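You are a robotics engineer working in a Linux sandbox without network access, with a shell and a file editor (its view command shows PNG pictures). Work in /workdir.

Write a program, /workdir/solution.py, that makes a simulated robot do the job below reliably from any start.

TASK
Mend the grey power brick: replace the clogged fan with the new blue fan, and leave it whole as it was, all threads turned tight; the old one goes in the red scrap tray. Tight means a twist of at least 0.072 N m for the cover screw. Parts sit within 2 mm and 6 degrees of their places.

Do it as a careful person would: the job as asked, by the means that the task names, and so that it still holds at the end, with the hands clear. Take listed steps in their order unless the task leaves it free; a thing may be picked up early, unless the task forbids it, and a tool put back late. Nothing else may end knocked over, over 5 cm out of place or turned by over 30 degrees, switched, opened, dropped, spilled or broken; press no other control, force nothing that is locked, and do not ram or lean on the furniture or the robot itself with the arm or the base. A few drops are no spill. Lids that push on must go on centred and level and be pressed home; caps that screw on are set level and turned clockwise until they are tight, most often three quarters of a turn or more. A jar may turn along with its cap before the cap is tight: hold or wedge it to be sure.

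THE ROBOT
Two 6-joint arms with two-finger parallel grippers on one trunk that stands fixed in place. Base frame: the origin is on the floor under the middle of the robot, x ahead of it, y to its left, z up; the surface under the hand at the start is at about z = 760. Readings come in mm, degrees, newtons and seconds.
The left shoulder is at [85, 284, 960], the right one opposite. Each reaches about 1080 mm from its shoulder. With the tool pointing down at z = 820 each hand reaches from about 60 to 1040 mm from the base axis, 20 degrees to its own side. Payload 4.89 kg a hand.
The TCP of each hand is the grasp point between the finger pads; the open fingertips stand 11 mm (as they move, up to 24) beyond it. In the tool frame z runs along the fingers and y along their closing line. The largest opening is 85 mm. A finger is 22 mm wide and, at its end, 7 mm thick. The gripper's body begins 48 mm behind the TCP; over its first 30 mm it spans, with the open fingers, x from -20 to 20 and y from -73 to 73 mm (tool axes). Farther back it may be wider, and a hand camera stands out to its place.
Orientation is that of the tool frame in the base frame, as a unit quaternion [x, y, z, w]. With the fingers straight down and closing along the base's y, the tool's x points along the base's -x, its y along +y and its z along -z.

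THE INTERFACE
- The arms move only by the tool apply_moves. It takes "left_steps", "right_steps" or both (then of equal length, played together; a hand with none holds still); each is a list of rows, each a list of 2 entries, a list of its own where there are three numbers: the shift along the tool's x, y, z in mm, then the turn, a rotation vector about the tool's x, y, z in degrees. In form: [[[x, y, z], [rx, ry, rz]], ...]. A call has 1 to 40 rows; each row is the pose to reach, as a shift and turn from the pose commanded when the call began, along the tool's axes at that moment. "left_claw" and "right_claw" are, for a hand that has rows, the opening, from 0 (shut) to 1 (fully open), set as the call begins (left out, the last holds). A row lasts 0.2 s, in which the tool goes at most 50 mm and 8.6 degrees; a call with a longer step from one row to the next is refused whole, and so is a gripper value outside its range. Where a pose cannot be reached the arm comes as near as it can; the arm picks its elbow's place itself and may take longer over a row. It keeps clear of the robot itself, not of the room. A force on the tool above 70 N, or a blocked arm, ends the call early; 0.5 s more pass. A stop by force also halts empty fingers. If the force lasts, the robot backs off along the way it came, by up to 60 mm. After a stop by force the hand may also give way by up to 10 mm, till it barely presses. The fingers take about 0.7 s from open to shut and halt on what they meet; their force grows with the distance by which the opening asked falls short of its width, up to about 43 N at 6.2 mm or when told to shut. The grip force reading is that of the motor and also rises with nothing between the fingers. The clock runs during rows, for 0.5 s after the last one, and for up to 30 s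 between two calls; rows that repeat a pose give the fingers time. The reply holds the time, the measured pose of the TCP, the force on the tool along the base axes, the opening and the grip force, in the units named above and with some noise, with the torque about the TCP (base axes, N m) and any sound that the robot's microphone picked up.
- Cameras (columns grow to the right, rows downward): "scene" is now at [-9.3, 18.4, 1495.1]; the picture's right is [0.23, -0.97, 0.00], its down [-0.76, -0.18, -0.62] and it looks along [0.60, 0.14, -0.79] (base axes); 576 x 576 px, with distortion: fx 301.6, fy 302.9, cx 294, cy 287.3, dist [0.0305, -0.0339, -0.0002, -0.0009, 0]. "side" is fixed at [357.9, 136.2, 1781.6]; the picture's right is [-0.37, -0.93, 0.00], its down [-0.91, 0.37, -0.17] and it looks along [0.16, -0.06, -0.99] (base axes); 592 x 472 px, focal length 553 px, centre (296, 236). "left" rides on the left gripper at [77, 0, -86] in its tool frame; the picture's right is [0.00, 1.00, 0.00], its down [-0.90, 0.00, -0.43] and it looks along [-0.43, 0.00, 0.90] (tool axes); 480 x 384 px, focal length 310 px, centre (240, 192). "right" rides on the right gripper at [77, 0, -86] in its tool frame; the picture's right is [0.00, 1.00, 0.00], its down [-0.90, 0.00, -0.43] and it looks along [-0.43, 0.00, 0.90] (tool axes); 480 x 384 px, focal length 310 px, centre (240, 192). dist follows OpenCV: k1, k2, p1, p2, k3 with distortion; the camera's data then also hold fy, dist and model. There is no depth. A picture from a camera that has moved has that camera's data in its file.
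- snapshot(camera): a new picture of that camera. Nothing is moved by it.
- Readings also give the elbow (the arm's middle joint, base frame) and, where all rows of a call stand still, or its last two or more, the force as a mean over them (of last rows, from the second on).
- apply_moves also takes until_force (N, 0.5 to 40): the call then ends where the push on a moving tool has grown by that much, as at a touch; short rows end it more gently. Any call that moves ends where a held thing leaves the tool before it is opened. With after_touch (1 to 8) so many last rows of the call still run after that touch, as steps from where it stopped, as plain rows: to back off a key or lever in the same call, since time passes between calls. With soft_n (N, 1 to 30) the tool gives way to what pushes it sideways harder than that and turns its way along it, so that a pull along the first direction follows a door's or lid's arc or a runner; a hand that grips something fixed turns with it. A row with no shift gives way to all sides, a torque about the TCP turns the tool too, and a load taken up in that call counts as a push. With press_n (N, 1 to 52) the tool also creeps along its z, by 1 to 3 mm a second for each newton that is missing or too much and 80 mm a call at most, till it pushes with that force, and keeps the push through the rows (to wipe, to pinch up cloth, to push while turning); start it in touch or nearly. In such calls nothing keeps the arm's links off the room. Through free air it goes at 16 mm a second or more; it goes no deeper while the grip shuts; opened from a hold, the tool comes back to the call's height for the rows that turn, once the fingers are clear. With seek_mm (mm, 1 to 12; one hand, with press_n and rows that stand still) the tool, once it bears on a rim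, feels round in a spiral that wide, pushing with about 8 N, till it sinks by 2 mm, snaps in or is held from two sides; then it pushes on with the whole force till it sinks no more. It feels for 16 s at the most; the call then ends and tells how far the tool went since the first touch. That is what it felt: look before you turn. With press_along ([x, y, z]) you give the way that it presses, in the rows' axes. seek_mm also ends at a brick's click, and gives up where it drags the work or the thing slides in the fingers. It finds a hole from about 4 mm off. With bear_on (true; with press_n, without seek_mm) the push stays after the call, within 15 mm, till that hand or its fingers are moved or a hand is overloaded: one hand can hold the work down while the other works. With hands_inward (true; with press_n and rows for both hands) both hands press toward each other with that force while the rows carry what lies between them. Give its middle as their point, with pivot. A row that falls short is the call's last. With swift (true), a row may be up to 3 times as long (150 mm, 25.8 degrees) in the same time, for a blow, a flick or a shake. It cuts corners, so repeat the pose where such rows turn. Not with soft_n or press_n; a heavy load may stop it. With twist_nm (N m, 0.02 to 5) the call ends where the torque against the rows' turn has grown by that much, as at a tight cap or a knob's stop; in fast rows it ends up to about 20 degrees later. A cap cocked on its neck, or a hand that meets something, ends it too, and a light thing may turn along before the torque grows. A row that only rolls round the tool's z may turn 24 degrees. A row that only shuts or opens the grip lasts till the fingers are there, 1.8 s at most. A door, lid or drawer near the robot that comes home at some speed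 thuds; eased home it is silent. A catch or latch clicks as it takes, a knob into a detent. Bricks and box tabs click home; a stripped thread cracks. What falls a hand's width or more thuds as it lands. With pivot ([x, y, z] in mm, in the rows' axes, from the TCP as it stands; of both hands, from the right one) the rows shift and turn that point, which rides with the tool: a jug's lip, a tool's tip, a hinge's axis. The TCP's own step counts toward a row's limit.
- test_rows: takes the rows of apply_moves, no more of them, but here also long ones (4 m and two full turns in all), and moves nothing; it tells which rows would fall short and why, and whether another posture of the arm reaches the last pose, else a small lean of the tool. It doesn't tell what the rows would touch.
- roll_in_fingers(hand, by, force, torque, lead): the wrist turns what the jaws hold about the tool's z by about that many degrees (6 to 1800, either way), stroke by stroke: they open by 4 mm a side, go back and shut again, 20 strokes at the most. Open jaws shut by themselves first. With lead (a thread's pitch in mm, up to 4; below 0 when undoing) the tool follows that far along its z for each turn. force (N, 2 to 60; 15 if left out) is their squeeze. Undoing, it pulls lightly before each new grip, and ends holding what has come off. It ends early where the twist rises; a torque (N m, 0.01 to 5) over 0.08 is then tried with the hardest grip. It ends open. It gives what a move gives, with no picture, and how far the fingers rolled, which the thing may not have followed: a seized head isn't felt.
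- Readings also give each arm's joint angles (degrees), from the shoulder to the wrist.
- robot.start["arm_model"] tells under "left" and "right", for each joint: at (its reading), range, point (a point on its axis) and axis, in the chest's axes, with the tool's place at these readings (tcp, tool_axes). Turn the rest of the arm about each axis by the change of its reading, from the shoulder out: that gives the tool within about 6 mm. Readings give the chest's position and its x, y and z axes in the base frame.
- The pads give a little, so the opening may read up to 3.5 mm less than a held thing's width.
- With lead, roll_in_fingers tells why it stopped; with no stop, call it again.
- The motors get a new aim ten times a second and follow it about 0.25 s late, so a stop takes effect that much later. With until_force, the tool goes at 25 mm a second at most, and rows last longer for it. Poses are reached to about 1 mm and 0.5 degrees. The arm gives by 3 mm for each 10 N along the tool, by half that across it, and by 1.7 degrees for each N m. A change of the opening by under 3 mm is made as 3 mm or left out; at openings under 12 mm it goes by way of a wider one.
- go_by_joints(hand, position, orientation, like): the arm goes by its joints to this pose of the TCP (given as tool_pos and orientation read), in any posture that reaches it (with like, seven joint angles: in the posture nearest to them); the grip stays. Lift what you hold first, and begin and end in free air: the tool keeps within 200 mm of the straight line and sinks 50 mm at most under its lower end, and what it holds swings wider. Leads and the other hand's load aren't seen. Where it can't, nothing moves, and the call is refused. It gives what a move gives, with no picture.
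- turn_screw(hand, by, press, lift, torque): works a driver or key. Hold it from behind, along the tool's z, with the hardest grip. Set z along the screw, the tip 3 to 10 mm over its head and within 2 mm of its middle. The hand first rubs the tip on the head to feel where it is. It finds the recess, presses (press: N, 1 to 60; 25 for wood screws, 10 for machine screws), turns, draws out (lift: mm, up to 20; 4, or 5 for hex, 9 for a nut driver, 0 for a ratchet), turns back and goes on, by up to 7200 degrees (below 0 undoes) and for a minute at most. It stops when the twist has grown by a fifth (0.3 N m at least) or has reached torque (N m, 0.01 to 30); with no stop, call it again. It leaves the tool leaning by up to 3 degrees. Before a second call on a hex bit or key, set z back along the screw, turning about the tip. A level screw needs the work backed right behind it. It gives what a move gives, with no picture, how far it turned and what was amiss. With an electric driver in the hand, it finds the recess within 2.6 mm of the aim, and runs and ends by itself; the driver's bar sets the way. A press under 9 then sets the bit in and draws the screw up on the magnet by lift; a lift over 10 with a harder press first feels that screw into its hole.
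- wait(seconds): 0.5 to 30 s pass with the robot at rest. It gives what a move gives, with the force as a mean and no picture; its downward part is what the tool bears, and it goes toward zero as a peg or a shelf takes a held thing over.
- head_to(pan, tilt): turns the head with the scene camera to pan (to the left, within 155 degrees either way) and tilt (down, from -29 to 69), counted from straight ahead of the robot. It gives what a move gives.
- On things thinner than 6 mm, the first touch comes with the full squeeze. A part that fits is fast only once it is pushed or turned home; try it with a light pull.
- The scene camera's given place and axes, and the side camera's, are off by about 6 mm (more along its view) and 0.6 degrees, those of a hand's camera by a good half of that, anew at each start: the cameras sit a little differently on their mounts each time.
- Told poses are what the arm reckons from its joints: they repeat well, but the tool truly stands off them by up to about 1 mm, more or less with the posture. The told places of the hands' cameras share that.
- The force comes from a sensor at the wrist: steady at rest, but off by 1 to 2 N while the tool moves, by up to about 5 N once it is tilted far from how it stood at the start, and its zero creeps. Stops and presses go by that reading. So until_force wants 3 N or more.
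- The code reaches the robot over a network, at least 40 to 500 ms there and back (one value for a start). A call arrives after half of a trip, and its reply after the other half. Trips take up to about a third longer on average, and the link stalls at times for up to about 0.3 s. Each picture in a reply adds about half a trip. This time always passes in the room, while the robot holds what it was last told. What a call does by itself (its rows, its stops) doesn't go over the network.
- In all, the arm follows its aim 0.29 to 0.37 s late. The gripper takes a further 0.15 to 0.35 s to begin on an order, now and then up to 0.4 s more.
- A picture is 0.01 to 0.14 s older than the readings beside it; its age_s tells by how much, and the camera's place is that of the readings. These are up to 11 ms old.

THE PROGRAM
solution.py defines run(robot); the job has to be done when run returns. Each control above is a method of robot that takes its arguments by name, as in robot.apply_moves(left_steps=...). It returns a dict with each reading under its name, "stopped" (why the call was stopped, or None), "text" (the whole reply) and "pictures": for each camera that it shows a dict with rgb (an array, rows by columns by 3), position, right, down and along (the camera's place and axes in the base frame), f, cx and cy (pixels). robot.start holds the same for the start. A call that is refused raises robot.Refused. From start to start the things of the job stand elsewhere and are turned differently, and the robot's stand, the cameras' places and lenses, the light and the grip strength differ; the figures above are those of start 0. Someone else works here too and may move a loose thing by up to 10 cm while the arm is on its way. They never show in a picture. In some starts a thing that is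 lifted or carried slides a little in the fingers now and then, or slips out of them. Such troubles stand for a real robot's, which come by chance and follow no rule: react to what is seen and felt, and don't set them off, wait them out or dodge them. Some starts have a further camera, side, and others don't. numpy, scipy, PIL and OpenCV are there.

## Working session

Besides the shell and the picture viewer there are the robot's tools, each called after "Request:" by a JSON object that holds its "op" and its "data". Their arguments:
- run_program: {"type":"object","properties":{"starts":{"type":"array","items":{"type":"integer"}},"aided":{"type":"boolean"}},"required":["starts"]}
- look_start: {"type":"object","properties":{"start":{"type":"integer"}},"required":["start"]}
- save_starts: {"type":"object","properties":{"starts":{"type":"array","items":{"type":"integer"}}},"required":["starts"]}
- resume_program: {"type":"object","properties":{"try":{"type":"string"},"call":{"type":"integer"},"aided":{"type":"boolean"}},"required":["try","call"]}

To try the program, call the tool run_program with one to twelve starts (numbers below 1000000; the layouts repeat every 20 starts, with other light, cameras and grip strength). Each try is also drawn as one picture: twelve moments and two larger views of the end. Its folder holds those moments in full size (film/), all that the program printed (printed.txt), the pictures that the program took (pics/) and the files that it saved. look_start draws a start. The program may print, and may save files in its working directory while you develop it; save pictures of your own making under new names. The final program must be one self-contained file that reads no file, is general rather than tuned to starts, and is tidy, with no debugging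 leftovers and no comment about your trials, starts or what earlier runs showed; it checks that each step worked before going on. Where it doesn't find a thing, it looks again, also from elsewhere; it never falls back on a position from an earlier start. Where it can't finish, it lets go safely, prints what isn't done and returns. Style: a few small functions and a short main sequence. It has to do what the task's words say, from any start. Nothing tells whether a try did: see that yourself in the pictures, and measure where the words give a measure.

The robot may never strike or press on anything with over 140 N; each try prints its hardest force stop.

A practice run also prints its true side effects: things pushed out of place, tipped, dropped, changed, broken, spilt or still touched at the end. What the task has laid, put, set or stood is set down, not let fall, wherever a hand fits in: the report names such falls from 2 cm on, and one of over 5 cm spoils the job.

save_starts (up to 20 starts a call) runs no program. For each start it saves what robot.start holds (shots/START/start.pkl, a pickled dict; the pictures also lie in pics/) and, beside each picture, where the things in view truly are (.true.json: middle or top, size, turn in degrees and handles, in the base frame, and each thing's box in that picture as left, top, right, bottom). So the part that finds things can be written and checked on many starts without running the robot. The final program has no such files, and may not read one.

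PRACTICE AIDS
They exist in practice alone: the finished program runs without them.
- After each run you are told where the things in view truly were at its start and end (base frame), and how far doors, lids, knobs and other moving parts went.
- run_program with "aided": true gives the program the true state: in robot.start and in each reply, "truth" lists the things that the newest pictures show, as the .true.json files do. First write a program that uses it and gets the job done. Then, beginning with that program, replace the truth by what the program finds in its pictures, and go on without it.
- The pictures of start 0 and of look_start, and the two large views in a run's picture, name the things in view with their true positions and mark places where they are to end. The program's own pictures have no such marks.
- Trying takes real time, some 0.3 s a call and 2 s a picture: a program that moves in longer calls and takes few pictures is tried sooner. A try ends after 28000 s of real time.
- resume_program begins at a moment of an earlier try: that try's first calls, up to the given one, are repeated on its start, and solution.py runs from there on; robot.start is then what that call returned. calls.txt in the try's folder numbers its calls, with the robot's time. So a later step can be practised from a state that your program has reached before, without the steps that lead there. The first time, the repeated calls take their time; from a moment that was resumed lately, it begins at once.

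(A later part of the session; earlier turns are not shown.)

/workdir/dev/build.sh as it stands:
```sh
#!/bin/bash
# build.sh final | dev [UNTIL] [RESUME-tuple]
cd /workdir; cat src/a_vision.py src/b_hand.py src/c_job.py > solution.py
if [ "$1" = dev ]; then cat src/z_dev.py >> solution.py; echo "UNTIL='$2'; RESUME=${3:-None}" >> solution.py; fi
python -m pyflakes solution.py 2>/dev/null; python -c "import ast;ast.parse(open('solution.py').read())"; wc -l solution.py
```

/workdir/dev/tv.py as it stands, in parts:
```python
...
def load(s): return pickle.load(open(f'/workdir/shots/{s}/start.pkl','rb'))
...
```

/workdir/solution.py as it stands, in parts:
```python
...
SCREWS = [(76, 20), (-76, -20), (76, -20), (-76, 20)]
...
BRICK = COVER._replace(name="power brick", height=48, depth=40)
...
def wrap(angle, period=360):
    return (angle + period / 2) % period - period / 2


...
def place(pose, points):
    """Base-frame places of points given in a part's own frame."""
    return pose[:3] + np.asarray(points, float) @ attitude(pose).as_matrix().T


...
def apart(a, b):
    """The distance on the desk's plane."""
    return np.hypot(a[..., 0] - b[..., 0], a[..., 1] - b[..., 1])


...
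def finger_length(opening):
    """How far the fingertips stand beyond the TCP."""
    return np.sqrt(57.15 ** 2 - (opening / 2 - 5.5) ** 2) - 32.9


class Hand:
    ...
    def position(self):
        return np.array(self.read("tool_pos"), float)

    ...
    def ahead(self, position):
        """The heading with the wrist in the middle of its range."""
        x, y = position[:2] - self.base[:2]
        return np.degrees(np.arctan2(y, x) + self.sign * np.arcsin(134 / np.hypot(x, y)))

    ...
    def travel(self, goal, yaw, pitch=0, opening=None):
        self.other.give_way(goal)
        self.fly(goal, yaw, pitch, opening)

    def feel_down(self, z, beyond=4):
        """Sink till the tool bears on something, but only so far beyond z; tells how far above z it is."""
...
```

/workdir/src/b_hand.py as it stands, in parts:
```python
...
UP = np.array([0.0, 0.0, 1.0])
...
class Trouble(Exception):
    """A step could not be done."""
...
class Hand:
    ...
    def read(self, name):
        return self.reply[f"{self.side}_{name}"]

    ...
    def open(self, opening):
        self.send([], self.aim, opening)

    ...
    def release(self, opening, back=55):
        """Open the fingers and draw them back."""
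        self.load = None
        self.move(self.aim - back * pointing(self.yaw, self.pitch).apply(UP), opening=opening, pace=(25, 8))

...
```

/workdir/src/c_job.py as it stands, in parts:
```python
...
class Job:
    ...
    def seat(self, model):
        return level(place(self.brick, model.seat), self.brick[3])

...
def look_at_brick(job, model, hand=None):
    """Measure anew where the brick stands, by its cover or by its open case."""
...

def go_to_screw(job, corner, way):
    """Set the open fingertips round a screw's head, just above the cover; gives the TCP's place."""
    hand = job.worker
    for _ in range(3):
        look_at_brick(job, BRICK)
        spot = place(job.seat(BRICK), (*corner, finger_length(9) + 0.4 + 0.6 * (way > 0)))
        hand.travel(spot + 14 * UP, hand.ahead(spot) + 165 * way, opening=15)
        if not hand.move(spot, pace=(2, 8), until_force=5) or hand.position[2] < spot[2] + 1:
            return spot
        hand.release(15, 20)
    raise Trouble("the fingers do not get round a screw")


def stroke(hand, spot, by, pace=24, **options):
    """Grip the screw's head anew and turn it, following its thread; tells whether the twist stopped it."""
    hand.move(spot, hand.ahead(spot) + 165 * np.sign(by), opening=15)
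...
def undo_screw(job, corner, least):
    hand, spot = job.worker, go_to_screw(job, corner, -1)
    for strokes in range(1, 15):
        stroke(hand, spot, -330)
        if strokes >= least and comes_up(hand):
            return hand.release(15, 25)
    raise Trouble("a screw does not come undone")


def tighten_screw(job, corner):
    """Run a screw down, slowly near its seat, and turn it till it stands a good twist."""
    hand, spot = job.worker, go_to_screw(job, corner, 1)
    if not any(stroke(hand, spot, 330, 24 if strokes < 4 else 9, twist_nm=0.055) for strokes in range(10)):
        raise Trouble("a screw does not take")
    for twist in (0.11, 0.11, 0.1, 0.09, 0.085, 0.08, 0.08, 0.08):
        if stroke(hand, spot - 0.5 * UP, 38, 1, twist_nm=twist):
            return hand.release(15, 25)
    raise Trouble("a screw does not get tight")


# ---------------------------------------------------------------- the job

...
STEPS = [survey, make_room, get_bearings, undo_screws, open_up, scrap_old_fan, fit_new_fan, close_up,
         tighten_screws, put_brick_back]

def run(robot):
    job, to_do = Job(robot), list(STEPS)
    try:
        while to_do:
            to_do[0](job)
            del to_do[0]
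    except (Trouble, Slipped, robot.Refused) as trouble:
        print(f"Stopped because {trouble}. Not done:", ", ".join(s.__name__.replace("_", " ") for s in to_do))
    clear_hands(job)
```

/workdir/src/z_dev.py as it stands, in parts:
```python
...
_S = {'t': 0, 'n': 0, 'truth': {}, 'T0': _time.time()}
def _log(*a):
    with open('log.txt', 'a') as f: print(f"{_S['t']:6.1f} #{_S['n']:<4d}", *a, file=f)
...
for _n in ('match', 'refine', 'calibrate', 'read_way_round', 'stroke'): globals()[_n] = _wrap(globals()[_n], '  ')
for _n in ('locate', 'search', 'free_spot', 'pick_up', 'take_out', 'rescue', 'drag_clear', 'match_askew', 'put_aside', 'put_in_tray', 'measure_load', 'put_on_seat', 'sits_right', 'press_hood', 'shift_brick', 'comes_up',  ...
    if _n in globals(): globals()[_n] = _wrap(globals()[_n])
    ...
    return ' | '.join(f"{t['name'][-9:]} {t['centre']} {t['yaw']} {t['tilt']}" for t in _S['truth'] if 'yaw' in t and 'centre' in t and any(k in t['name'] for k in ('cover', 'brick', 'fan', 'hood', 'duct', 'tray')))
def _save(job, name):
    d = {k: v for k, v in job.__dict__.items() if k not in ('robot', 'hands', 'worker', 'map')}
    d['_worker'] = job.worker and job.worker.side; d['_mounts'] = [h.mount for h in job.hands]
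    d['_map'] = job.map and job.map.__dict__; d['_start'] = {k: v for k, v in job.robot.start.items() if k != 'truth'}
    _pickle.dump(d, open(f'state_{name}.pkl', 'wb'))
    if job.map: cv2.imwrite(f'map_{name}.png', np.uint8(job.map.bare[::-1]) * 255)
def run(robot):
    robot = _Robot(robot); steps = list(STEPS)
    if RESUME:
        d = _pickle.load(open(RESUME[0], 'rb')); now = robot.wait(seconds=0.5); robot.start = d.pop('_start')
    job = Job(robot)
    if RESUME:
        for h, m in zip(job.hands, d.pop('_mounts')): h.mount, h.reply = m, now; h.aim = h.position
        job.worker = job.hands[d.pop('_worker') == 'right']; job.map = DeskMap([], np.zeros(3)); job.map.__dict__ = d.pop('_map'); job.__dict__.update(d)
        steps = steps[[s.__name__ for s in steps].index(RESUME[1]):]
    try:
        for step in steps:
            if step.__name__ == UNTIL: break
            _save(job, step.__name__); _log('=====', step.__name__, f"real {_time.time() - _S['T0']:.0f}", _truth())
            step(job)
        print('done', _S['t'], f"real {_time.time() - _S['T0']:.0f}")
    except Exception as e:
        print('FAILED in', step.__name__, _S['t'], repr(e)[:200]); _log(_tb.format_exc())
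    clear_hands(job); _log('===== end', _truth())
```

```bash
cd /workdir && grep -v '    mv' runs/031_start17/log.txt | grep -vE "pic |  match|  refine|  stroke" | cut -c1-200 | awk '/===== open_up/,/===== tighten/' | head -150; tail -5 runs/031_start0/calls.txt | cut -c1-400
```

```text
 432.3 #226  ===== open_up real 636 wer brick [871.0, 148.0, 777.0] -88.0 0 |  blue fan [888.0, -78.0, 765.0] -66.0 0 | ick cover [870.0, 149.0, 797.0] -89.0 0 | ver screw [848.0, 224.0, 802.0] 125.0 
 436.0 #228  locate (left power brick [869.68 148.61 807.62 271.32   0.     0.  ])  -> [869.56 148.09 807.62 271.49   0.     0.  ]
 444.2 #231  grip (left cover [869.56 148.09 807.62 271.49   0.     0.  ] -88.51)  -> True
 447.2 #232  take_out (cover)  -> left
 447.2 #232  free_spot (cover (left left))  -> [761.47 226.68 780.62 271.49   0.     0.  ]
 449.2 #233  carry (left [761.47 226.68 780.62 271.49   0.     0.  ]) RAISED Slipped(array([781.8 , 212.32, 829.19, 271.56,   0.  ,   0.  ]))
 449.2 #233  put_aside (left) RAISED Slipped(array([781.8 , 212.32, 829.19, 271.56,   0.  ,   0.  ]))
 452.3 #235  rescue (cover)  -> None
 455.8 #237  locate (left cover [768.26 215.49 780.62 273.19   0.     0.  ])  -> [767.99 215.58 780.62 273.18   0.     0.  ]
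 455.8 #238    read_way_round (cover [767.99 215.58 780.62 273.18   0.     0.  ])  -> [767.99 215.58 780.62 273.18   0.     0.  ]
 464.3 #241  grip (left cover [767.99 215.58 780.62 273.18   0.     0.  ] -86.82)  -> True
 466.4 #242  pick_up (cover left [869.56 148.09 807.62 271.49   0.     0.  ])  -> left
 466.4 #242  free_spot (cover (left left))  -> [885.47 334.68 780.62 211.49   0.     0.  ]
 468.7 #243  carry (left [885.47 334.68 780.62 211.49   0.     0.  ])  -> 789.60
 474.2 #245  feel_down (left 789.60) {'beyond': 15} -> 0.10
 476.2 #246  put_aside (left)  -> True
 479.5 #248  locate (left open case [869.56 148.09 789.32 271.49   0.     0.  ])  -> [869.88 148.13 789.32 271.96   0.     0.  ]
 497.1 #255  grip (right open case [869.88 148.13 789.32 271.96   0.     0.  ] 91.96 [872.58  69.18 785.62] -30)  -> True
 507.3 #259  grip (left fan hood [871.12 111.85 804.22 271.96   0.     0.  ] -88.04 [870.77 122.15 819.62] -15)  -> True
 512.7 #261  take_out (fan hood)  -> left
 512.7 #261  free_spot (fan hood (left left))  -> [769.47 182.68 768.12 271.96   0.     0.  ]
 520.2 #265  carry (left [769.47 182.68 768.12 271.96   0.     0.  ])  -> 783.60
 525.5 #267  feel_down (left 783.60) {'beyond': 15} -> 1.80
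 527.5 #268  put_aside (left)  -> True
 527.5 #268  ===== scrap_old_fan real 747 wer brick [870.0, 148.0, 777.0] -88.0 0 |  blue fan [888.0, -78.0, 765.0] -66.0 0 | ick cover [885.0, 336.0, 770.0] -148.0 0 | air hood [770.0, 192.0, 765.0] 
 537.6 #274  locate (right scrap tray [ 759.28 -190.82  781.62   67.5     0.      0.  ]) {'unsure': True} -> [ 785.31 -192.65  781.62   62.76    0.      0.  ]
 537.6 #274  search (scrap tray)  -> (right [ 785.31 -192.65  781.62   62.76    0.      0.  ])
 546.5 #279  locate (left open case [869.88 148.13 789.32 271.96   0.     0.  ])  -> [869.81 147.43 789.32 271.91   0.     0.  ]
 555.3 #282  grip (left clogged fan [870.99 111.95 799.62 271.91   0.     0.  ] -88.09)  -> True
 558.1 #283  take_out (clogged fan)  -> left
 558.1 #283  free_spot (clogged fan (left right))  -> [717.47 110.68 769.62 271.91   0.     0.  ]
 560.2 #284  carry (left [717.47 110.68 769.62 271.91   0.     0.  ])  -> 783.40
 565.5 #286  feel_down (left 783.40) {'beyond': 15} -> 0.10
 567.8 #287  put_aside (left right)  -> True
 576.3 #293  locate (right scrap tray [ 785.31 -192.65  781.62   62.76    0.      0.  ])  -> [ 788.36 -194.22  781.62   62.76    0.      0.  ]
 580.3 #296  locate (right clogged fan [718.19 110.15 769.62 271.91   0.     0.  ])  -> [719.45 110.11 769.62 272.03   0.     0.  ]
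 587.8 #299  grip (right clogged fan [719.45 110.11 769.62 272.03   0.     0.  ] -87.97)  -> True
 589.6 #300  pick_up (clogged fan right [ 788.36 -194.22  781.62   62.76    0.      0.  ])  -> right
 592.6 #301  carry (right [ 788.36 -194.22  773.62  332.69    0.      0.  ])  -> 786.70
 597.0 #303  feel_down (right 786.70)  -> 3.70
 601.4 #306  locate (right scrap tray [ 788.36 -194.22  781.62   62.76    0.      0.  ])  -> [ 788.36 -194.22  781.62   62.76    0.      0.  ]
 601.4 #306  put_in_tray (right)  -> True
 601.4 #306  ===== fit_new_fan real 812 wer brick [870.0, 148.0, 777.0] -88.0 0 |  blue fan [888.0, -78.0, 765.0] -66.0 0 | ick cover [885.0, 336.0, 770.0] -148.0 0 | ogged fan [789.0, -193.0, 769.0] 
 610.5 #311  locate (left open case [869.81 147.43 789.32 271.91   0.     0.  ])  -> [869.76 147.49 789.32 271.89   0.     0.  ]
 625.3 #319  locate (right new fan [862.15 -82.38 769.62  18.     0.     0.  ]) {'unsure': True} -> [886.78 -77.97 769.62  24.48   0.     0.  ]
 625.3 #319  search (new fan)  -> (right [886.78 -77.97 769.62  24.48   0.     0.  ])
 625.3 #320    read_way_round (new fan [886.78 -77.97 769.62  24.48   0.     0.  ])  -> [886.78 -77.97 769.62 294.48   0.     0.  ]
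 634.6 #323  grip (right new fan [886.78 -77.97 769.62 294.48   0.     0.  ] 114.48)  -> True
 636.4 #324  pick_up (new fan left [870.99 111.95 799.62 271.91   0.     0.  ])  -> right
 636.4 #324  free_spot (new fan (right left))  -> [717.47 110.68 769.62 271.89   0.     0.  ]
 639.1 #325  carry (right [717.47 110.68 769.62 271.89   0.     0.  ])  -> 783.40
 644.5 #327  feel_down (right 783.40) {'beyond': 15} -> 0.00
 646.5 #328  put_aside (right left)  -> True
 657.7 #334  locate (left open case [869.76 147.49 789.32 271.89   0.     0.  ])  -> [869.88 147.38 789.32 271.91   0.     0.  ]
 660.8 #336  locate (left new fan [717.88 110.86 769.62 272.19   0.     0.  ])  -> [717.3  110.13 769.62 272.08   0.     0.  ]
 660.8 #337    read_way_round (new fan [717.3  110.13 769.62 272.08   0.     0.  ])  -> [717.3  110.13 769.62 272.08   0.     0.  ]
 669.4 #340  grip (left new fan [717.3  110.13 769.62 272.08   0.     0.  ] -87.92)  -> True
 671.2 #341  pick_up (new fan left [870.94 112.   799.62 271.89   0.     0.  ])  -> left
 672.4 #343  measure_load (left)  -> True
 674.8 #344  carry (left [871.06 111.9  799.62 271.91   0.     0.  ])  -> 813.16
 676.0 #346  measure_load (left)  -> True
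 677.4 #347  carry (left [871.06 111.9  799.62 271.91   0.     0.  ])  -> 813.54
 681.9 #349  feel_down (left 813.54)  -> -0.54
 688.4 #354  locate (left open case [869.88 147.38 789.32 271.91   0.     0.  ])  -> [869.77 147.35 789.32 271.92   0.     0.  ]
 688.4 #354  sits_right (new fan)  -> True
 688.4 #354  put_on_seat (left)  -> True
 688.4 #354  ===== close_up real 885 wer brick [870.0, 148.0, 777.0] -88.0 0 |  blue fan [872.0, 112.0, 795.0] -88.0 0 | ick cover [885.0, 336.0, 770.0] -148.0 0 | ogged fan [789.0, -193.0, 769.0] -27
 690.4 #356  locate (left open case [869.77 147.35 789.32 271.92   0.     0.  ])  -> [869.71 147.2  789.32 271.93   0.     0.  ]
 692.5 #358  locate (left fan hood [769.81 183.05 768.12 271.9    0.     0.  ])  -> [769.58 183.52 768.12 271.89   0.     0.  ]
 700.6 #361  grip (left fan hood [769.58 183.52 768.12 271.89   0.     0.  ] -88.11)  -> True
 702.5 #362  pick_up (fan hood left [870.98 111.07 804.22 271.92   0.     0.  ])  -> left
 703.7 #364  measure_load (left)  -> True
 705.9 #365  carry (left [870.93 110.92 804.22 271.93   0.     0.  ])  -> 818.63
 707.1 #367  measure_load (left)  -> False
 708.7 #368  carry (left [870.93 110.92 804.22 271.93   0.     0.  ])  -> 818.63
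 712.6 #370  feel_down (left 818.63)  -> 0.47
 720.7 #374  feel_down (left 828.09)  -> 0.21
 724.6 #376  press_hood ()  -> True
 724.6 #376  put_on_seat (left)  -> True
 727.4 #378  locate (left open case [869.71 147.2  789.32 271.93   0.     0.  ])  -> [870.36 145.6  789.32 272.06   0.     0.  ]
 730.0 #380  locate (left cover [885.08 335.3  780.62 211.84   0.     0.  ])  -> [884.55 335.55 780.62 211.79   0.     0.  ]
 730.0 #381    read_way_round (cover [884.55 335.55 780.62 211.79   0.     0.  ])  -> [884.55 335.55 780.62 211.79   0.     0.  ]
 738.7 #384  grip (left cover [884.55 335.55 780.62 211.79   0.     0.  ] 31.79)  -> True
 740.5 #385  pick_up (cover left [869.71 147.2  807.62 271.93   0.     0.  ])  -> left
 741.8 #387  measure_load (left)  -> True
 745.5 #388  carry (left [870.36 145.6  807.62 272.06   0.     0.  ])  -> 817.21
 746.7 #390  measure_load (left)  -> True
 748.1 #391  carry (left [870.36 145.6  807.62 272.06   0.     0.  ])  -> 817.28
 751.2 #393  feel_down (left 817.28)  -> 2.92
 755.2 #394  wiggle (left 0.70 0.70)  -> None
 760.2 #397  sits_right (cover)  -> True
 760.2 #397  put_on_seat (left)  -> True
 760.2 #397  ===== tighten_screws real 974 wer brick [872.0, 147.0, 777.0] -88.0 0 |  blue fan [872.0, 112.0, 795.0] -88.0 0 | ick cover [871.0, 147.0, 797.0] -88.0 0 | ver screw [849.0, 222.0, 802.0]
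251 561.3 s apply_moves
252 563.1 s apply_moves
253 572.0 s apply_moves
254 574.0 s apply_moves
255 575.3 s apply_moves
```

```bash
cd /workdir && python - <<'E'
import re
p='src/c_job.py'; s=open(p).read()
a=s.index('def tighten_screw(job, corner):'); b=s.index('# ---------------------------------------------------------------- the job')
s=s[:a]+'''def stands_twist(hand, spot):
    """Turn a screw slowly on; tells whether it stands a good twist, and gives up if it runs freely."""
    for twist in (0.11, 0.11, 0.1, 0.09, 0.085, 0.08, 0.08, 0.08):
        if stroke(hand, spot - 0.5 * UP, 38, 1, twist_nm=twist):
            return True
        if hand.read("torque")[2] < 0.035:
            return False
    raise Trouble("a screw does not get tight")


def tighten_screw(job, corner):
    """Run a screw down, slowly near its seat, and turn it tight."""
    hand, spot = job.worker, go_to_screw(job, corner, 1)
    for _ in range(4):
        stroke(hand, spot, 330, twist_nm=0.1)
    for _ in range(8):
        if stroke(hand, spot, 330, 9, twist_nm=0.055) and stands_twist(hand, spot):
            return hand.release(15, 25)
    raise Trouble("a screw does not take")


'''+s[b:]
open(p,'w').write(s)
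p='src/z_dev.py'; s=open(p).read()
s=s.replace('''        d = _pickle.load(open(RESUME[0], 'rb')); now = robot.wait(seconds=0.5); robot.start = d.pop('_start')
''','''        import glob as _g
        now = robot.wait(seconds=0.5); c = []
        for f in _g.glob('/workdir/runs/' + RESUME[0] + '/log.txt'):
            c += [(abs(now['time_s'] - 0.8 - float(l.split()[0])), f) for l in open(f) if '===== ' + RESUME[1] in l]
        print('resume', min(c)); d = _pickle.load(open(min(c)[1][:-7] + f'state_{RESUME[1]}.pkl', 'rb')); robot.start = d.pop('_start')
''')
s=s.replace("'comes_up', 'undo_screw',","'comes_up', 'stands_twist', 'undo_screw',")
open(p,'w').write(s)
E
dev/build.sh dev "" "('031_*','tighten_screws')"; grep "===== tighten" runs/031_*/log.txt | cut -c1-70
```

```text
1144 solution.py
runs/031_start0/log.txt: 469.5 #231  ===== tighten_screws real 694 wer
runs/031_start1/log.txt: 466.3 #235  ===== tighten_screws real 631 wer
runs/031_start17/log.txt: 760.2 #397  ===== tighten_screws real 974 we
runs/031_start19/log.txt: 553.1 #275  ===== tighten_screws real 753 we
```

Request:
{"op": "resume_program", "data": {"try": "031_start19", "call": 275, "aided": true}}

```text
start 19: the program ran to its end; ended at 1028 s after 122 calls; force stops 0; side effects: none; picture: runs/032_start19/film.png
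truly, at the start (base frame, mm): grey power brick middle [361.0, 653.0, 777.0], turned -81.0 degrees; new blue fan middle [435.0, 496.0, 765.0], turned 174.0 degrees; brick cover middle [361.0, 653.0, 797.0], turned -81.0 degrees; cover screw middle [329.0, 724.0, 799.0], turned -81.0 degrees; scrap top [337.0, 194.0, 764.0], turned -59.0 degrees; yellow cloth middle [397.0, 986.0, 774.0], its own corners [[409.0, 1057.0, 761.0], [358.0, 990.0, 761.0], [393.0, 858.0, 761.0], [481.0, 1055.0, 761.0]], 26% lying open; red scrap tray middle [337.0, 194.0, 771.0], turned -59.0 degrees; cleaning cloth middle [633.0, 98.0, 761.0], its own corners [[544.0, 170.0, 761.0], [561.0, 13.0, 761.0], [718.0, 28.0, 761.0], [701.0, 184.0, 761.0]], 100% lying open; pen middle [765.0, 100.0, 765.0], turned -82.0 degrees; laptop power button middle [627.0, 349.0, 769.0], slid to -0.0 (shut 0.0, open 2.0)
truly, at the end (base frame, mm): grey power brick middle [358.0, 655.0, 777.0], turned -81.0 degrees; new blue fan middle [364.0, 620.0, 795.0], turned -81.0 degrees; brick cover middle [359.0, 655.0, 797.0], turned -81.0 degrees; cover screw middle [326.0, 727.0, 799.0], turned 133.0 degrees; cover screw middle [366.0, 733.0, 799.0], turned 128.0 degrees; cover screw middle [351.0, 577.0, 799.0], turned 144.0 degrees; cover screw middle [390.0, 584.0, 799.0], turned 89.0 degrees; clogged fan middle [336.0, 194.0, 769.0], turned -149.0 degrees; scrap top [337.0, 194.0, 764.0], turned -59.0 degrees; parts dish middle [565.0, 660.0, 770.0], turned -90.0 degrees; cross screwdriver middle [277.0, 411.0, 775.0], turned -88.0 degrees; yellow cloth middle [397.0, 986.0, 774.0], its own corners [[409.0, 1057.0, 761.0], [358.0, 990.0, 761.0], [393.0, 858.0, 761.0], [481.0, 1055.0, 761.0]], 26%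 lying open; laptop middle [691.0, 511.0, 768.0], turned -138.0 degrees
truly, parts that move: laptop power button slides from 0 (shut) to 2 (open) mm: -0 at the start, -0 to -0 on the way, -0 at the end; stapler arm turns from 0 (shut) to 9 (open) degrees: -0 at the start, -0 to -0 on the way, -0 at the end; laptop lid turns from 0 (shut) to 125 (open) degrees: 108.1 at the start, 108.1 to 108.1 on the way, 108.1 at the end; blower rotor turns from 0 (shut) to 360 (open) degrees: -0 at the start, -0 to -0 on the way, -0 at the end
resume (0.6000000000000227, '/workdir/runs/031_start19/log.txt')
done 1024.0 real 1878
```

```bash
cd /workdir && grep -E "twist_nm|tighten_screw|=====" runs/032_start19/log.txt | grep -v "  stroke" | cut -c1-190 | sed 's/stopped in row/STOP/; s/(left hand).*//' ; ls runs/032_start19/pics | tail -5
```

```text
 554.5 #1    ===== tighten_screws real 724 wer brick [350.0, 624.0, 777.0] -81.0 0 |  blue fan [356.0, 590.0, 795.0] -81.0 0 | ick cover [350.0, 625.0, 797.0] -81.0 0 | ver screw [318.0, 696
 567.5 #7        mv l 15 {'twist_nm': 0.1, 'left_claw': 0.0} [382.1, 552.5, 832.4] j7 -164.8 F [-1.0, -0.1, 0.6] Tz 0.02 op 8.8 gf 29.8  
 575.1 #9        mv l 15 {'twist_nm': 0.1, 'left_claw': 0.0} [381.5, 552.4, 832.4] j7 -6.5 F [-0.3, -0.1, 0.8] Tz 0.0 op 9.1 gf 29.9  STOP 9 
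 581.4 #11       mv l 15 {'twist_nm': 0.1, 'left_claw': 0.0} [382.0, 552.4, 832.4] j7 10.5 F [0.7, -0.2, 0.4] Tz 0.0 op 8.8 gf 30.7  STOP 9 
 588.7 #13       mv l 15 {'twist_nm': 0.1, 'left_claw': 0.0} [381.9, 552.5, 832.8] j7 -164.9 F [0.3, 0.2, 0.8] Tz 0.0 op 8.8 gf 30.0  
 601.0 #15       mv l 38 {'twist_nm': 0.055, 'left_claw': 0.0} [381.4, 552.3, 832.5] j7 -56.3 F [0.0, -0.4, 0.2] Tz 0.0 op 8.8 gf 29.8  STOP 27 
 613.6 #17       mv l 39 {'twist_nm': 0.11, 'left_claw': 0.0} [381.5, 552.1, 832.6] j7 127.3 F [-0.4, -0.1, 0.2] Tz -0.01 op 8.8 gf 29.3  
 620.8 #19       mv l 38 {'twist_nm': 0.055, 'left_claw': 0.0} [381.6, 552.4, 832.5] j7 42.9 F [0.8, 0.0, 0.8] Tz -0.01 op 8.8 gf 29.3  STOP 17 
 632.7 #21       mv l 39 {'twist_nm': 0.11, 'left_claw': 0.0} [381.6, 552.4, 832.5] j7 127.9 F [0.1, -0.3, 0.9] Tz 0.0 op 8.8 gf 29.6  
 637.0 #23       mv l 38 {'twist_nm': 0.055, 'left_claw': 0.0} [381.5, 552.7, 832.6] j7 127.5 F [-0.8, -0.5, 1.0] Tz -0.05 op 8.8 gf 29.6  STOP 7 
 645.5 #25       mv l 39 {'twist_nm': 0.11, 'left_claw': 0.0} [381.3, 552.7, 832.6] j7 151.8 F [0.0, -0.1, 0.3] Tz -0.04 op 8.8 gf 29.9  STOP 17 
 647.1 #26   tighten_screw ((76 20))  -> None
 663.6 #32       mv l 15 {'twist_nm': 0.1, 'left_claw': 0.0} [334.3, 701.7, 832.7] j7 -164.8 F [-0.7, -0.5, 0.0] Tz 0.01 op 8.8 gf 29.7  
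 671.6 #34       mv l 15 {'twist_nm': 0.1, 'left_claw': 0.0} [334.0, 702.3, 832.2] j7 -6.1 F [0.6, -0.9, 0.4] Tz -0.01 op 8.8 gf 30.0  STOP 9 
 679.3 #36       mv l 15 {'twist_nm': 0.1, 'left_claw': 0.0} [334.0, 701.8, 832.8] j7 -164.6 F [-1.0, -0.5, 0.5] Tz 0.02 op 8.8 gf 29.8  
 688.8 #38       mv l 15 {'twist_nm': 0.1, 'left_claw': 0.0} [334.4, 701.7, 832.5] j7 -164.9 F [-0.7, -0.4, 0.1] Tz 0.01 op 8.8 gf 28.9  
 703.0 #40       mv l 38 {'twist_nm': 0.055, 'left_claw': 0.0} [334.6, 702.1, 832.5] j7 -108.4 F [-0.4, 0.0, 0.1] Tz -0.05 op 8.8 gf 29.9  STOP 33 
 720.7 #42       mv l 39 {'twist_nm': 0.11, 'left_claw': 0.0} [334.7, 702.0, 832.6] j7 127.6 F [-0.3, -0.1, 0.4] Tz 0.04 op 8.8 gf 29.9  
 730.4 #44       mv l 39 {'twist_nm': 0.11, 'left_claw': 0.0} [334.2, 702.4, 832.6] j7 145.0 F [-0.1, 0.6, 0.2] Tz -0.03 op 8.8 gf 29.6  STOP 23 
 732.3 #45   tighten_screw ((-76 -20))  -> None
 749.0 #51       mv l 15 {'twist_nm': 0.1, 'left_claw': 0.0} [339.6, 550.5, 832.7] j7 -164.7 F [-0.9, -0.2, -0.1] Tz -0.02 op 8.8 gf 29.0  
 756.9 #53       mv l 15 {'twist_nm': 0.1, 'left_claw': 0.0} [339.8, 550.3, 832.3] j7 -85.9 F [-0.2, -0.5, 0.0] Tz 0.03 op 8.8 gf 29.7  STOP 14 
 765.0 #55       mv l 15 {'twist_nm': 0.1, 'left_claw': 0.0} [339.7, 549.8, 832.8] j7 -160.9 F [-1.0, -0.6, 0.2] Tz 0.0 op 8.8 gf 29.7  
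 775.3 #57       mv l 15 {'twist_nm': 0.1, 'left_claw': 0.0} [340.3, 550.5, 832.5] j7 -165.2 F [-0.1, 0.1, 0.3] Tz 0.02 op 8.8 gf 29.5  
 783.5 #59       mv l 38 {'twist_nm': 0.055, 'left_claw': 0.0} [340.5, 550.4, 832.6] j7 86.0 F [-0.5, 0.3, 0.0] Tz 0.01 op 8.8 gf 29.8  STOP 12 
 795.2 #61       mv l 39 {'twist_nm': 0.11, 'left_claw': 0.0} [340.5, 550.4, 832.7] j7 127.7 F [-0.7, -0.1, 0.2] Tz 0.01 op 8.8 gf 29.6  
 801.0 #63       mv l 38 {'twist_nm': 0.055, 'left_claw': 0.0} [340.5, 550.3, 832.6] j7 74.7 F [-0.4, -0.3, 0.3] Tz -0.04 op 8.8 gf 29.6  STOP 12 
 811.8 #65       mv l 39 {'twist_nm': 0.11, 'left_claw': 0.0} [340.6, 550.4, 832.7] j7 145.0 F [0.1, 0.5, 0.4] Tz -0.03 op 8.8 gf 29.7  STOP 22 
 813.5 #66   tighten_screw ((76 -20))  -> None
 829.0 #72       mv l 15 {'twist_nm': 0.1, 'left_claw': 0.0} [378.1, 702.8, 832.5] j7 -41.4 F [-0.2, 0.8, -0.1] Tz -0.05 op 8.8 gf 29.4  STOP 11 
 835.0 #74       mv l 15 {'twist_nm': 0.1, 'left_claw': 0.0} [378.3, 702.3, 832.5] j7 49.2 F [0.0, 0.4, -0.3] Tz -0.03 op 9.1 gf 30.2  STOP 7 
 842.8 #76       mv l 15 {'twist_nm': 0.1, 'left_claw': 0.0} [377.7, 702.9, 832.6] j7 -164.4 F [-0.2, -0.2, 0.4] Tz 0.03 op 8.8 gf 29.8  
 851.9 #78       mv l 15 {'twist_nm': 0.1, 'left_claw': 0.0} [377.8, 703.0, 832.5] j7 -164.9 F [0.2, -0.1, 0.1] Tz 0.03 op 8.8 gf 29.4  
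 860.2 #80       mv l 38 {'twist_nm': 0.055, 'left_claw': 0.0} [377.7, 702.6, 832.5] j7 67.3 F [-0.4, 0.0, 0.3] Tz -0.01 op 8.8 gf 29.9  STOP 13 
 871.9 #82       mv l 39 {'twist_nm': 0.11, 'left_claw': 0.0} [377.8, 702.6, 832.6] j7 127.5 F [-0.1, -0.2, 0.1] Tz 0.01 op 8.8 gf 29.4  
 877.4 #84       mv l 38 {'twist_nm': 0.055, 'left_claw': 0.0} [377.9, 702.4, 832.6] j7 86.9 F [-0.4, -0.1, -0.1] Tz -0.01 op 8.8 gf 30.0  STOP 12 
 888.8 #86       mv l 39 {'twist_nm': 0.11, 'left_claw': 0.0} [378.0, 702.4, 832.7] j7 127.8 F [-0.4, -0.1, 0.0] Tz 0.01 op 8.8 gf 29.8  
 896.9 #88       mv l 38 {'twist_nm': 0.055, 'left_claw': 0.0} [377.9, 702.5, 832.6] j7 6.5 F [-0.1, 0.0, 0.2] Tz -0.01 op 8.8 gf 29.9  STOP 20 
 909.0 #90       mv l 39 {'twist_nm': 0.11, 'left_claw': 0.0} [377.9, 702.5, 832.7] j7 127.0 F [0.1, 0.1, 0.0] Tz 0.01 op 8.8 gf 30.2  
 912.9 #92       mv l 38 {'twist_nm': 0.055, 'left_claw': 0.0} [378.1, 702.6, 832.7] j7 146.6 F [-0.1, 0.2, -0.1] Tz -0.02 op 8.8 gf 29.9  STOP 5 
 928.1 #94       mv l 39 {'twist_nm': 0.11, 'left_claw': 0.0} [378.4, 702.8, 832.7] j7 128.0 F [0.1, 0.0, 0.0] Tz 0.03 op 8.8 gf 30.0  
 931.8 #96       mv l 38 {'twist_nm': 0.055, 'left_claw': 0.0} [378.0, 702.0, 832.9] j7 163.3 F [0.2, 0.3, 0.3] Tz -0.05 op 8.8 gf 29.9  STOP 3 
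 946.5 #98       mv l 39 {'twist_nm': 0.11, 'left_claw': 0.0} [377.5, 703.0, 832.7] j7 127.7 F [0.0, 0.1, -0.2] Tz 0.04 op 8.8 gf 29.7  
 962.4 #100      mv l 39 {'twist_nm': 0.11, 'left_claw': 0.0} [377.5, 703.1, 832.6] j7 126.9 F [0.0, 0.2, -0.3] Tz 0.03 op 8.8 gf 29.4  
 966.0 #102      mv l 38 {'twist_nm': 0.055, 'left_claw': 0.0} [377.4, 703.1, 832.6] j7 163.6 F [-0.6, 0.2, 0.7] Tz -0.05 op 8.8 gf 29.7  STOP 3 
 980.9 #104      mv l 39 {'twist_nm': 0.11, 'left_claw': 0.0} [378.0, 702.7, 832.7] j7 127.9 F [-0.2, 0.1, 0.1] Tz 0.06 op 8.8 gf 29.4  
 995.4 #106      mv l 39 {'twist_nm': 0.11, 'left_claw': 0.0} [378.4, 702.6, 832.7] j7 127.1 F [-0.7, -0.3, 0.5] Tz 0.06 op 8.8 gf 29.7  
 999.3 #108      mv l 39 {'twist_nm': 0.1, 'left_claw': 0.0} [378.4, 702.6, 832.8] j7 163.8 F [0.0, -0.2, 0.6] Tz -0.05 op 8.8 gf 30.1  STOP 5 
1001.0 #109  tighten_screw ((-76 20))  -> None
1001.0 #109  ===== put_brick_back real 1818 wer brick [345.0, 631.0, 777.0] -100.0 0 |  blue fan [339.0, 596.0, 795.0] -100.0 0 | ick cover [345.0, 631.0, 797.0] -100.0 0 | ver screw [339.0,
1027.4 #122  ===== end wer brick [358.0, 655.0, 777.0] -81.0 0 |  blue fan [364.0, 620.0, 795.0] -81.0 0 | ick cover [359.0, 655.0, 797.0] -81.0 0 | ver screw [326.0, 727.0, 799.0] 133.0 0 |
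396_left.png
443_left.json
443_left.png
452_left.json
452_left.png
```

```bash
cd /workdir && grep "=====" runs/032_start19/log.txt | tr '|' '\n' | grep -E "screw|=====" | cut -c1-110; ls runs/ | head -40; python - <<'E'
import pickle
d=pickle.load(open('/workdir/shots/0/start.pkl','rb'))
print([k for k in d])
E
python - <<'E'
import json
t=json.load(open('/workdir/shots/0/pics/000_left.true.json'))
for x in (t if isinstance(t,list) else t['things']):
    if 'screw' in x['name']: print(x)
E
```

```text
 554.5 #1    ===== tighten_screws real 724 wer brick [350.0, 624.0, 777.0] -81.0 0 
 ver screw [318.0, 696.0, 802.0] 130.0 0 
 ver screw [357.0, 703.0, 802.0] 140.0 0 
 ver screw [343.0, 546.0, 802.0] 144.0 0 
 ver screw [382.0, 553.0, 802.0] 84.0 0 
1001.0 #109  ===== put_brick_back real 1818 wer brick [345.0, 631.0, 777.0] -100.0 0 
 ver screw [339.0, 709.0, 799.0] 114.0 0 
 ver screw [378.0, 702.0, 799.0] 108.0 0 
 ver screw [312.0, 560.0, 799.0] 125.0 0 
 ver screw [351.0, 553.0, 799.0] 69.0 0 
1027.4 #122  ===== end wer brick [358.0, 655.0, 777.0] -81.0 0 
 ver screw [326.0, 727.0, 799.0] 133.0 0 
 ver screw [366.0, 733.0, 799.0] 128.0 0 
 ver screw [351.0, 577.0, 799.0] 144.0 0 
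 ver screw [390.0, 584.0, 799.0] 89.0 0 
002_start0
003_start0
004_start0
005_start0
006_start0
007_start0
008_start0
009_start0
010_start0
011_start0
012_start0
013_start0
014_start0
015_start0
016_start0
017_start0
018_start0
019_start0
020_start0
021_start0
022_start0
023_start0
024_start0
025_start0
026_start0
027_start0
027_start1
027_start2
027_start3
027_start4
027_start5
027_start6
027_start7
028_start0
029_start0
029_start1
029_start17
029_start19
030_start19
031_start0
['stopped', 'text', 'time_s', 'left_tool_pos', 'left_orientation', 'left_contact_force', 'left_torque', 'left_opening', 'left_grasp_force', 'left_joint angles', 'left_elbow', 'right_tool_pos', 'right_orientation', 'right_contact_force', 'right_torque', 'right_opening', 'right_grasp_force', 'right_joint angles', 'right_elbow', 'chest position', 'chest axes', 'head pan, tilt', 'pictures', 'arm_model']
{'name': 'cover screw', 'centre': [801.0, 282.0, 799.0], 'size': [9.0, 9.0, 26.0], 'yaw': -137.0, 'tilt': 0, 'foot_top_z': [786.0, 812.0], 'box': [169, 268, 176, 275]}
{'name': 'cover screw', 'centre': [828.0, 253.0, 799.0], 'size': [9.0, 9.0, 26.0], 'yaw': -137.0, 'tilt': 0, 'foot_top_z': [786.0, 812.0], 'box': [151, 283, 158, 290]}
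{'name': 'cover screw', 'centre': [690.0, 178.0, 799.0], 'size': [9.0, 9.0, 26.0], 'yaw': -137.0, 'tilt': 0, 'foot_top_z': [786.0, 812.0], 'box': [78, 200, 86, 207]}
{'name': 'cover screw', 'centre': [718.0, 149.0, 799.0], 'size': [9.0, 9.0, 26.0], 'yaw': -137.0, 'tilt': 0, 'foot_top_z': [786.0, 812.0], 'box': [60, 219, 68, 226]}
{'name': 'cross screwdriver', 'centre': [563.0, 175.0, 775.0], 'size': [204.0, 34.0, 31.0], 'yaw': -149.0, 'tilt': 0, 'foot_top_z': [760.0, 791.0], 'handles': [[612.0, 204.0, 775.0]], 'box': [6, 12, 131, 170]}
```

```bash
cd /workdir && python - <<'E'
p='src/c_job.py'; s=open(p).read()
a=s.index('def stands_twist(hand, spot):'); b=s.index('# ---------------------------------------------------------------- the job')
s=s[:a]+'''def tighten_screw(job, corner):
    """Run a screw down, slowly near its seat, and turn it on till it stands a good twist."""
    hand, spot = job.worker, go_to_screw(job, corner, 1)
    for _ in range(4):
        stroke(hand, spot, 330, twist_nm=0.2)
    twists = [0.11, 0.11, 0.1, 0.09, 0.08, 0.08]
    for _ in range(20):
        if twists and stroke(hand, spot, 110, 3, twist_nm=0.06) and stroke(hand, spot, 38, 1, twist_nm=twists.pop(0)):
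            return hand.release(15, 25)
    raise Trouble("a screw does not get tight")


'''+s[b:]
open(p,'w').write(s)
p='src/z_dev.py'; s=open(p).read()
s=s.replace("def _save(job, name):",'''def _screw(hand):
    T = _S['truth']; b = [t for t in T if t['name'] == 'grey power brick']; sc = [t for t in T if t['name'] == 'cover screw']
    if not b or not sc: return None
    t = min(sc, key=lambda t: apart(np.array(t['centre']), hand.position)); return wrap(t['yaw'] - b[0]['yaw']), b[0]['yaw']
_stroke = stroke
def stroke(hand, spot, by, *a, **k):
    if by > 0 and _S.get('corner') != tuple(spot[:2]): _S['corner'] = tuple(spot[:2]); _S['catch'] = _screw(hand)
    r = _stroke(hand, spot, by, *a, **k); n = _screw(hand)
    if by > 0 and n and _S['catch']: _log('SCREW', by, k, r, 'turned', round(165 - hand.read('joint angles')[6] * hand.sign), 'past', wrap(_S['catch'][0] - n[0]), 'brick', n[1], 'Tz', hand.read('torque')[2], 'gf', hand.read('grasp_force'), 'z', round(hand.position[2] - spot[2], 1), hand.reply.get('heard', ''))
    return r
def _save(job, name):''')
s=s.replace("def run(robot):",'''EXP = None
def run(robot):
    if EXP: exec(open(EXP).read(), globals())''')
open(p,'w').write(s)
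E
cat > dev/exp1.py <<'E'
_t0 = tighten_screw
def tighten_screw(job, corner):
    hand, spot = job.worker, go_to_screw(job, corner, 1)
    for _ in range(4):
        stroke(hand, spot, 330, twist_nm=0.2)
    stroke(hand, spot, 75, 3)
    if corner == SCREWS[0]:
        for _ in range(8): stroke(hand, spot, 8, 1)
        for _ in range(8): stroke(hand, spot, 38, 1)
    else:
        for tw in (0.03,0.04,0.05,0.06,0.07,0.08,0.09,0.1,0.11,0.12,0.13,0.14): stroke(hand, spot, 30, 1, twist_nm=tw)
    hand.release(15, 25)
SCREWS0 = SCREWS
def tighten_screws(job):
    for corner in SCREWS[:2]: tighten_screw(job, corner)
STEPS[-2] = tighten_screws
E
dev/build.sh dev "put_brick_back" "('031_*','tighten_screws')"; echo "EXP='/workdir/dev/exp1.py'" >> solution.py
```

```text
1147 solution.py
```

Request:
{"op": "resume_program", "data": {"try": "031_start19", "call": 275, "aided": true}}

```text
start 19: the program ran to its end; ended at 828 s after 72 calls; force stops 0; side effects: none; picture: runs/033_start19/film.png
truly, at the start (base frame, mm): grey power brick middle [361.0, 653.0, 777.0], turned -81.0 degrees; new blue fan middle [435.0, 496.0, 765.0], turned 174.0 degrees; brick cover middle [361.0, 653.0, 797.0], turned -81.0 degrees; cover screw middle [329.0, 724.0, 799.0], turned -81.0 degrees; scrap top [337.0, 194.0, 764.0], turned -59.0 degrees; yellow cloth middle [397.0, 986.0, 774.0], its own corners [[409.0, 1057.0, 761.0], [358.0, 990.0, 761.0], [393.0, 858.0, 761.0], [481.0, 1055.0, 761.0]], 26% lying open; red scrap tray middle [337.0, 194.0, 771.0], turned -59.0 degrees; cleaning cloth middle [633.0, 98.0, 761.0], its own corners [[544.0, 170.0, 761.0], [561.0, 13.0, 761.0], [718.0, 28.0, 761.0], [701.0, 184.0, 761.0]], 100% lying open;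 pen middle [765.0, 100.0, 765.0], turned -82.0 degrees; laptop power button middle [627.0, 349.0, 769.0], slid to -0.0 (shut 0.0, open 2.0)
truly, at the end (base frame, mm): grey power brick middle [303.0, 699.0, 777.0], turned 172.0 degrees; brick cover middle [303.0, 700.0, 797.0], turned 172.0 degrees; cover screw middle [381.0, 709.0, 799.0], turned 52.0 degrees; cover screw middle [376.0, 669.0, 802.0], turned 33.0 degrees; cover screw middle [230.0, 729.0, 802.0], turned 37.0 degrees; cover screw middle [225.0, 690.0, 799.0], turned -39.0 degrees; clogged fan middle [336.0, 194.0, 769.0], turned -149.0 degrees; scrap top [337.0, 194.0, 764.0], turned -59.0 degrees; parts dish middle [565.0, 660.0, 770.0], turned -90.0 degrees; yellow cloth middle [397.0, 986.0, 774.0], its own corners [[409.0, 1057.0, 761.0], [358.0, 990.0, 761.0], [393.0, 858.0, 761.0], [481.0, 1055.0, 761.0]], 26% lying open; cross screwdriver middle [277.0, 411.0, 775.0], turned -88.0 degrees
truly, parts that move: laptop power button slides from 0 (shut) to 2 (open) mm: -0 at the start, -0 to -0 on the way, -0 at the end; laptop lid turns from 0 (shut) to 125 (open) degrees: 108.1 at the start, 108.1 to 108.1 on the way, 108.1 at the end; blower rotor turns from 0 (shut) to 360 (open) degrees: -0 at the start, -0 to -0 on the way, -0 at the end
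resume (0.6000000000000227, '/workdir/runs/031_start19/log.txt')
FAILED in tighten_screws 824.0 Trouble('the fingers have lost a screw')
```

```bash
cd /workdir && grep SCREW runs/033_start19/log.txt
```

```text
 568.0 #7    SCREW 330 {'twist_nm': 0.2} False turned 330 past -51.0 brick -103.0 Tz 0.07 gf 30.2 z -0.8 
 576.8 #9    SCREW 330 {'twist_nm': 0.2} False turned 330 past -80.0 brick -103.0 Tz 0.01 gf 29.7 z -0.4 
 585.2 #11   SCREW 330 {'twist_nm': 0.2} False turned 330 past -112.0 brick -104.0 Tz 0.02 gf 30.7 z -0.8 
 593.9 #13   SCREW 330 {'twist_nm': 0.2} False turned 330 past -142.0 brick -103.0 Tz 0.0 gf 29.2 z -0.5 
 605.2 #15   SCREW 75 {} False turned 75 past -67.0 brick -103.0 Tz 0.01 gf 29.8 z -0.6 
 610.7 #17   SCREW 8 {} False turned 8 past -60.0 brick -104.0 Tz 0.0 gf 29.3 z 0.6 
 615.6 #19   SCREW 8 {} False turned 8 past -52.0 brick -104.0 Tz 0.02 gf 29.4 z 0.0 
 620.1 #21   SCREW 8 {} False turned 8 past -44.0 brick -104.0 Tz 0.01 gf 29.6 z -0.1 
 624.6 #23   SCREW 8 {} False turned 8 past -37.0 brick -104.0 Tz 0.01 gf 30.1 z -0.1 
 629.3 #25   SCREW 8 {} False turned 8 past -29.0 brick -104.0 Tz 0.02 gf 29.0 z -0.2 
 633.9 #27   SCREW 8 {} False turned 8 past -21.0 brick -104.0 Tz 0.03 gf 29.8 z -0.5 
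 638.7 #29   SCREW 8 {} False turned 8 past -17.0 brick -104.0 Tz 0.03 gf 30.2 z 0.0 
 643.4 #31   SCREW 8 {} False turned 8 past -13.0 brick -104.0 Tz 0.03 gf 29.8 z -0.1 
 654.5 #33   SCREW 38 {} False turned 38 past -3.0 brick -104.0 Tz 0.09 gf 30.0 z 0.3 
 665.6 #35   SCREW 38 {} False turned 38 past 2.0 brick -104.0 Tz 0.07 gf 29.4 z 0.2 
 676.7 #37   SCREW 38 {} False turned 38 past 5.0 brick -104.0 Tz 0.07 gf 29.6 z 0.1 
 687.8 #39   SCREW 38 {} False turned 38 past 8.0 brick -104.0 Tz 0.06 gf 29.5 z -0.3 
 698.9 #41   SCREW 38 {} False turned 38 past 10.0 brick -105.0 Tz 0.04 gf 29.9 z -0.2 
 710.0 #43   SCREW 38 {} False turned 38 past 12.0 brick -105.0 Tz 0.04 gf 30.1 z -0.3 
 721.0 #45   SCREW 38 {} False turned 38 past 14.0 brick -105.0 Tz 0.02 gf 29.8 z -0.4 
 732.1 #47   SCREW 38 {} False turned 38 past 16.0 brick -105.0 Tz 0.03 gf 29.4 z -0.2 
 751.9 #56   SCREW 330 {'twist_nm': 0.2} False turned 330 past -33.0 brick -105.0 Tz 0.02 gf 29.8 z -0.5 
 761.9 #58   SCREW 330 {'twist_nm': 0.2} False turned 330 past -150.0 brick 173.0 Tz 0.04 gf 30.2 z -0.6 
 770.6 #60   SCREW 330 {'twist_nm': 0.2} False turned 330 past 179.0 brick 173.0 Tz 0.04 gf 29.2 z -0.5 
 780.0 #62   SCREW 330 {'twist_nm': 0.2} False turned 330 past 149.0 brick 172.0 Tz 0.04 gf 29.5 z -0.8 
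 791.1 #64   SCREW 75 {} False turned 75 past -136.0 brick 172.0 Tz 0.02 gf 29.9 z -0.4 
 802.6 #66   SCREW 30 {'twist_nm': 0.03} False turned 30 past -107.0 brick 172.0 Tz 0.0 gf 29.5 z -0.4 
 812.7 #68   SCREW 30 {'twist_nm': 0.04} False turned 30 past -77.0 brick 172.0 Tz 0.01 gf 29.3 z -0.5 
```

```bash
cd /workdir && python - <<'E'
p='src/c_job.py'; s=open(p).read()
a=s.index('def go_to_screw('); b=s.index('def stroke(')
s=s[:a]+'''def go_to_screw(job, corner, way):
    """Set the open fingertips on the cover, round a screw's head; gives the TCP's place."""
    hand = job.worker
    for _ in range(3):
        look_at_brick(job, BRICK)
        spot = place(job.seat(BRICK), (*corner, finger_length(15)))
        hand.travel(spot + 14 * UP, hand.ahead(spot) + 165 * way, opening=15)
        gap = hand.feel_down(spot[2])
        if abs(gap) < 2.5:
            return spot + gap * UP
        hand.release(15, 20)
    raise Trouble("the fingers do not get round a screw")


'''+s[b:]
s=s.replace('''    hand, spot = job.worker, go_to_screw(job, corner, -1)
''','''    hand, spot = job.worker, go_to_screw(job, corner, -1) + 0.9 * UP
''')
s=s.replace('''    hand, spot = job.worker, go_to_screw(job, corner, 1)
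    for _ in range(4):
        stroke(hand, spot, 330, twist_nm=0.2)
''','''    hand, spot = job.worker, go_to_screw(job, corner, 1) + 1.3 * UP
    for _ in range(4):
        stroke(hand, spot + 0.8 * UP, 330, twist_nm=0.08)
''')
open(p,'w').write(s)
p='src/z_dev.py'; s=open(p).read()
s=s.replace("_S.get('corner') != tuple(spot[:2]): _S['corner'] = tuple(spot[:2]);","_S.get('corner') != tuple(spot[:2]): _S['corner'] = tuple(spot[:2]);")
open(p,'w').write(s)
E
cat > dev/exp1.py <<'E'
_t0 = tighten_screw
def tighten_screw2(job, corner):
    hand, spot = job.worker, go_to_screw(job, corner, 1) + 1.3 * UP
    for _ in range(4):
        stroke(hand, spot + 0.8 * UP, 330, twist_nm=0.08)
    stroke(hand, spot, 75, 3, twist_nm=0.05)
    for tw in (0.03,0.04,0.05,0.06,0.07,0.08,0.09,0.1,0.11,0.12,0.13,0.14): stroke(hand, spot, 30, 1, twist_nm=tw)
    hand.release(15, 25)
def tighten_screws(job):
    for corner in SCREWS[:3]: tighten_screw(job, corner)
    tighten_screw2(job, SCREWS[3])
STEPS[-2] = tighten_screws
E
dev/build.sh dev "put_brick_back" "('031_*','tighten_screws')"; echo "EXP='/workdir/dev/exp1.py'" >> solution.py
```

```text
1148 solution.py
```

Request:
{"op": "resume_program", "data": {"try": "031_start19", "call": 275, "aided": true}}

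```text
start 19: the program ran to its end; ended at 629 s after 22 calls; force stops 0; side effects: none; picture: runs/034_start19/film.png
truly, at the start (base frame, mm): grey power brick middle [361.0, 653.0, 777.0], turned -81.0 degrees; new blue fan middle [435.0, 496.0, 765.0], turned 174.0 degrees; brick cover middle [361.0, 653.0, 797.0], turned -81.0 degrees; cover screw middle [329.0, 724.0, 799.0], turned -81.0 degrees; scrap top [337.0, 194.0, 764.0], turned -59.0 degrees; yellow cloth middle [397.0, 986.0, 774.0], its own corners [[409.0, 1057.0, 761.0], [358.0, 990.0, 761.0], [393.0, 858.0, 761.0], [481.0, 1055.0, 761.0]], 26% lying open; red scrap tray middle [337.0, 194.0, 771.0], turned -59.0 degrees; cleaning cloth middle [633.0, 98.0, 761.0], its own corners [[544.0, 170.0, 761.0], [561.0, 13.0, 761.0], [718.0, 28.0, 761.0], [701.0, 184.0, 761.0]], 100% lying open; pen middle [765.0, 100.0, 765.0], turned -82.0 degrees; laptop power button middle [627.0, 349.0, 769.0], slid to -0.0 (shut 0.0, open 2.0)
truly, at the end (base frame, mm): grey power brick middle [351.0, 622.0, 777.0], turned -81.0 degrees; brick cover middle [351.0, 622.0, 797.0], turned -81.0 degrees; cover screw middle [319.0, 694.0, 802.0], turned 130.0 degrees; cover screw middle [359.0, 701.0, 802.0], turned 139.0 degrees; cover screw middle [343.0, 544.0, 802.0], turned 143.0 degrees; cover screw middle [382.0, 550.0, 799.0], turned 96.0 degrees; clogged fan middle [336.0, 194.0, 769.0], turned -149.0 degrees; scrap top [337.0, 194.0, 764.0], turned -59.0 degrees; cross screwdriver middle [277.0, 411.0, 775.0], turned -88.0 degrees; parts dish middle [565.0, 660.0, 770.0], turned -90.0 degrees; laptop middle [691.0, 511.0, 768.0], turned -138.0 degrees
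truly, parts that move: laptop power button slides from 0 (shut) to 2 (open) mm: -0 at the start, -0 to -0 on the way, -0 at the end; laptop lid turns from 0 (shut) to 125 (open) degrees: 108.1 at the start, 108.1 to 108.1 on the way, 108.1 at the end
resume (0.6000000000000227, '/workdir/runs/031_start19/log.txt')
FAILED in tighten_screws 625.5 Trouble('the fingers have lost a screw')
```

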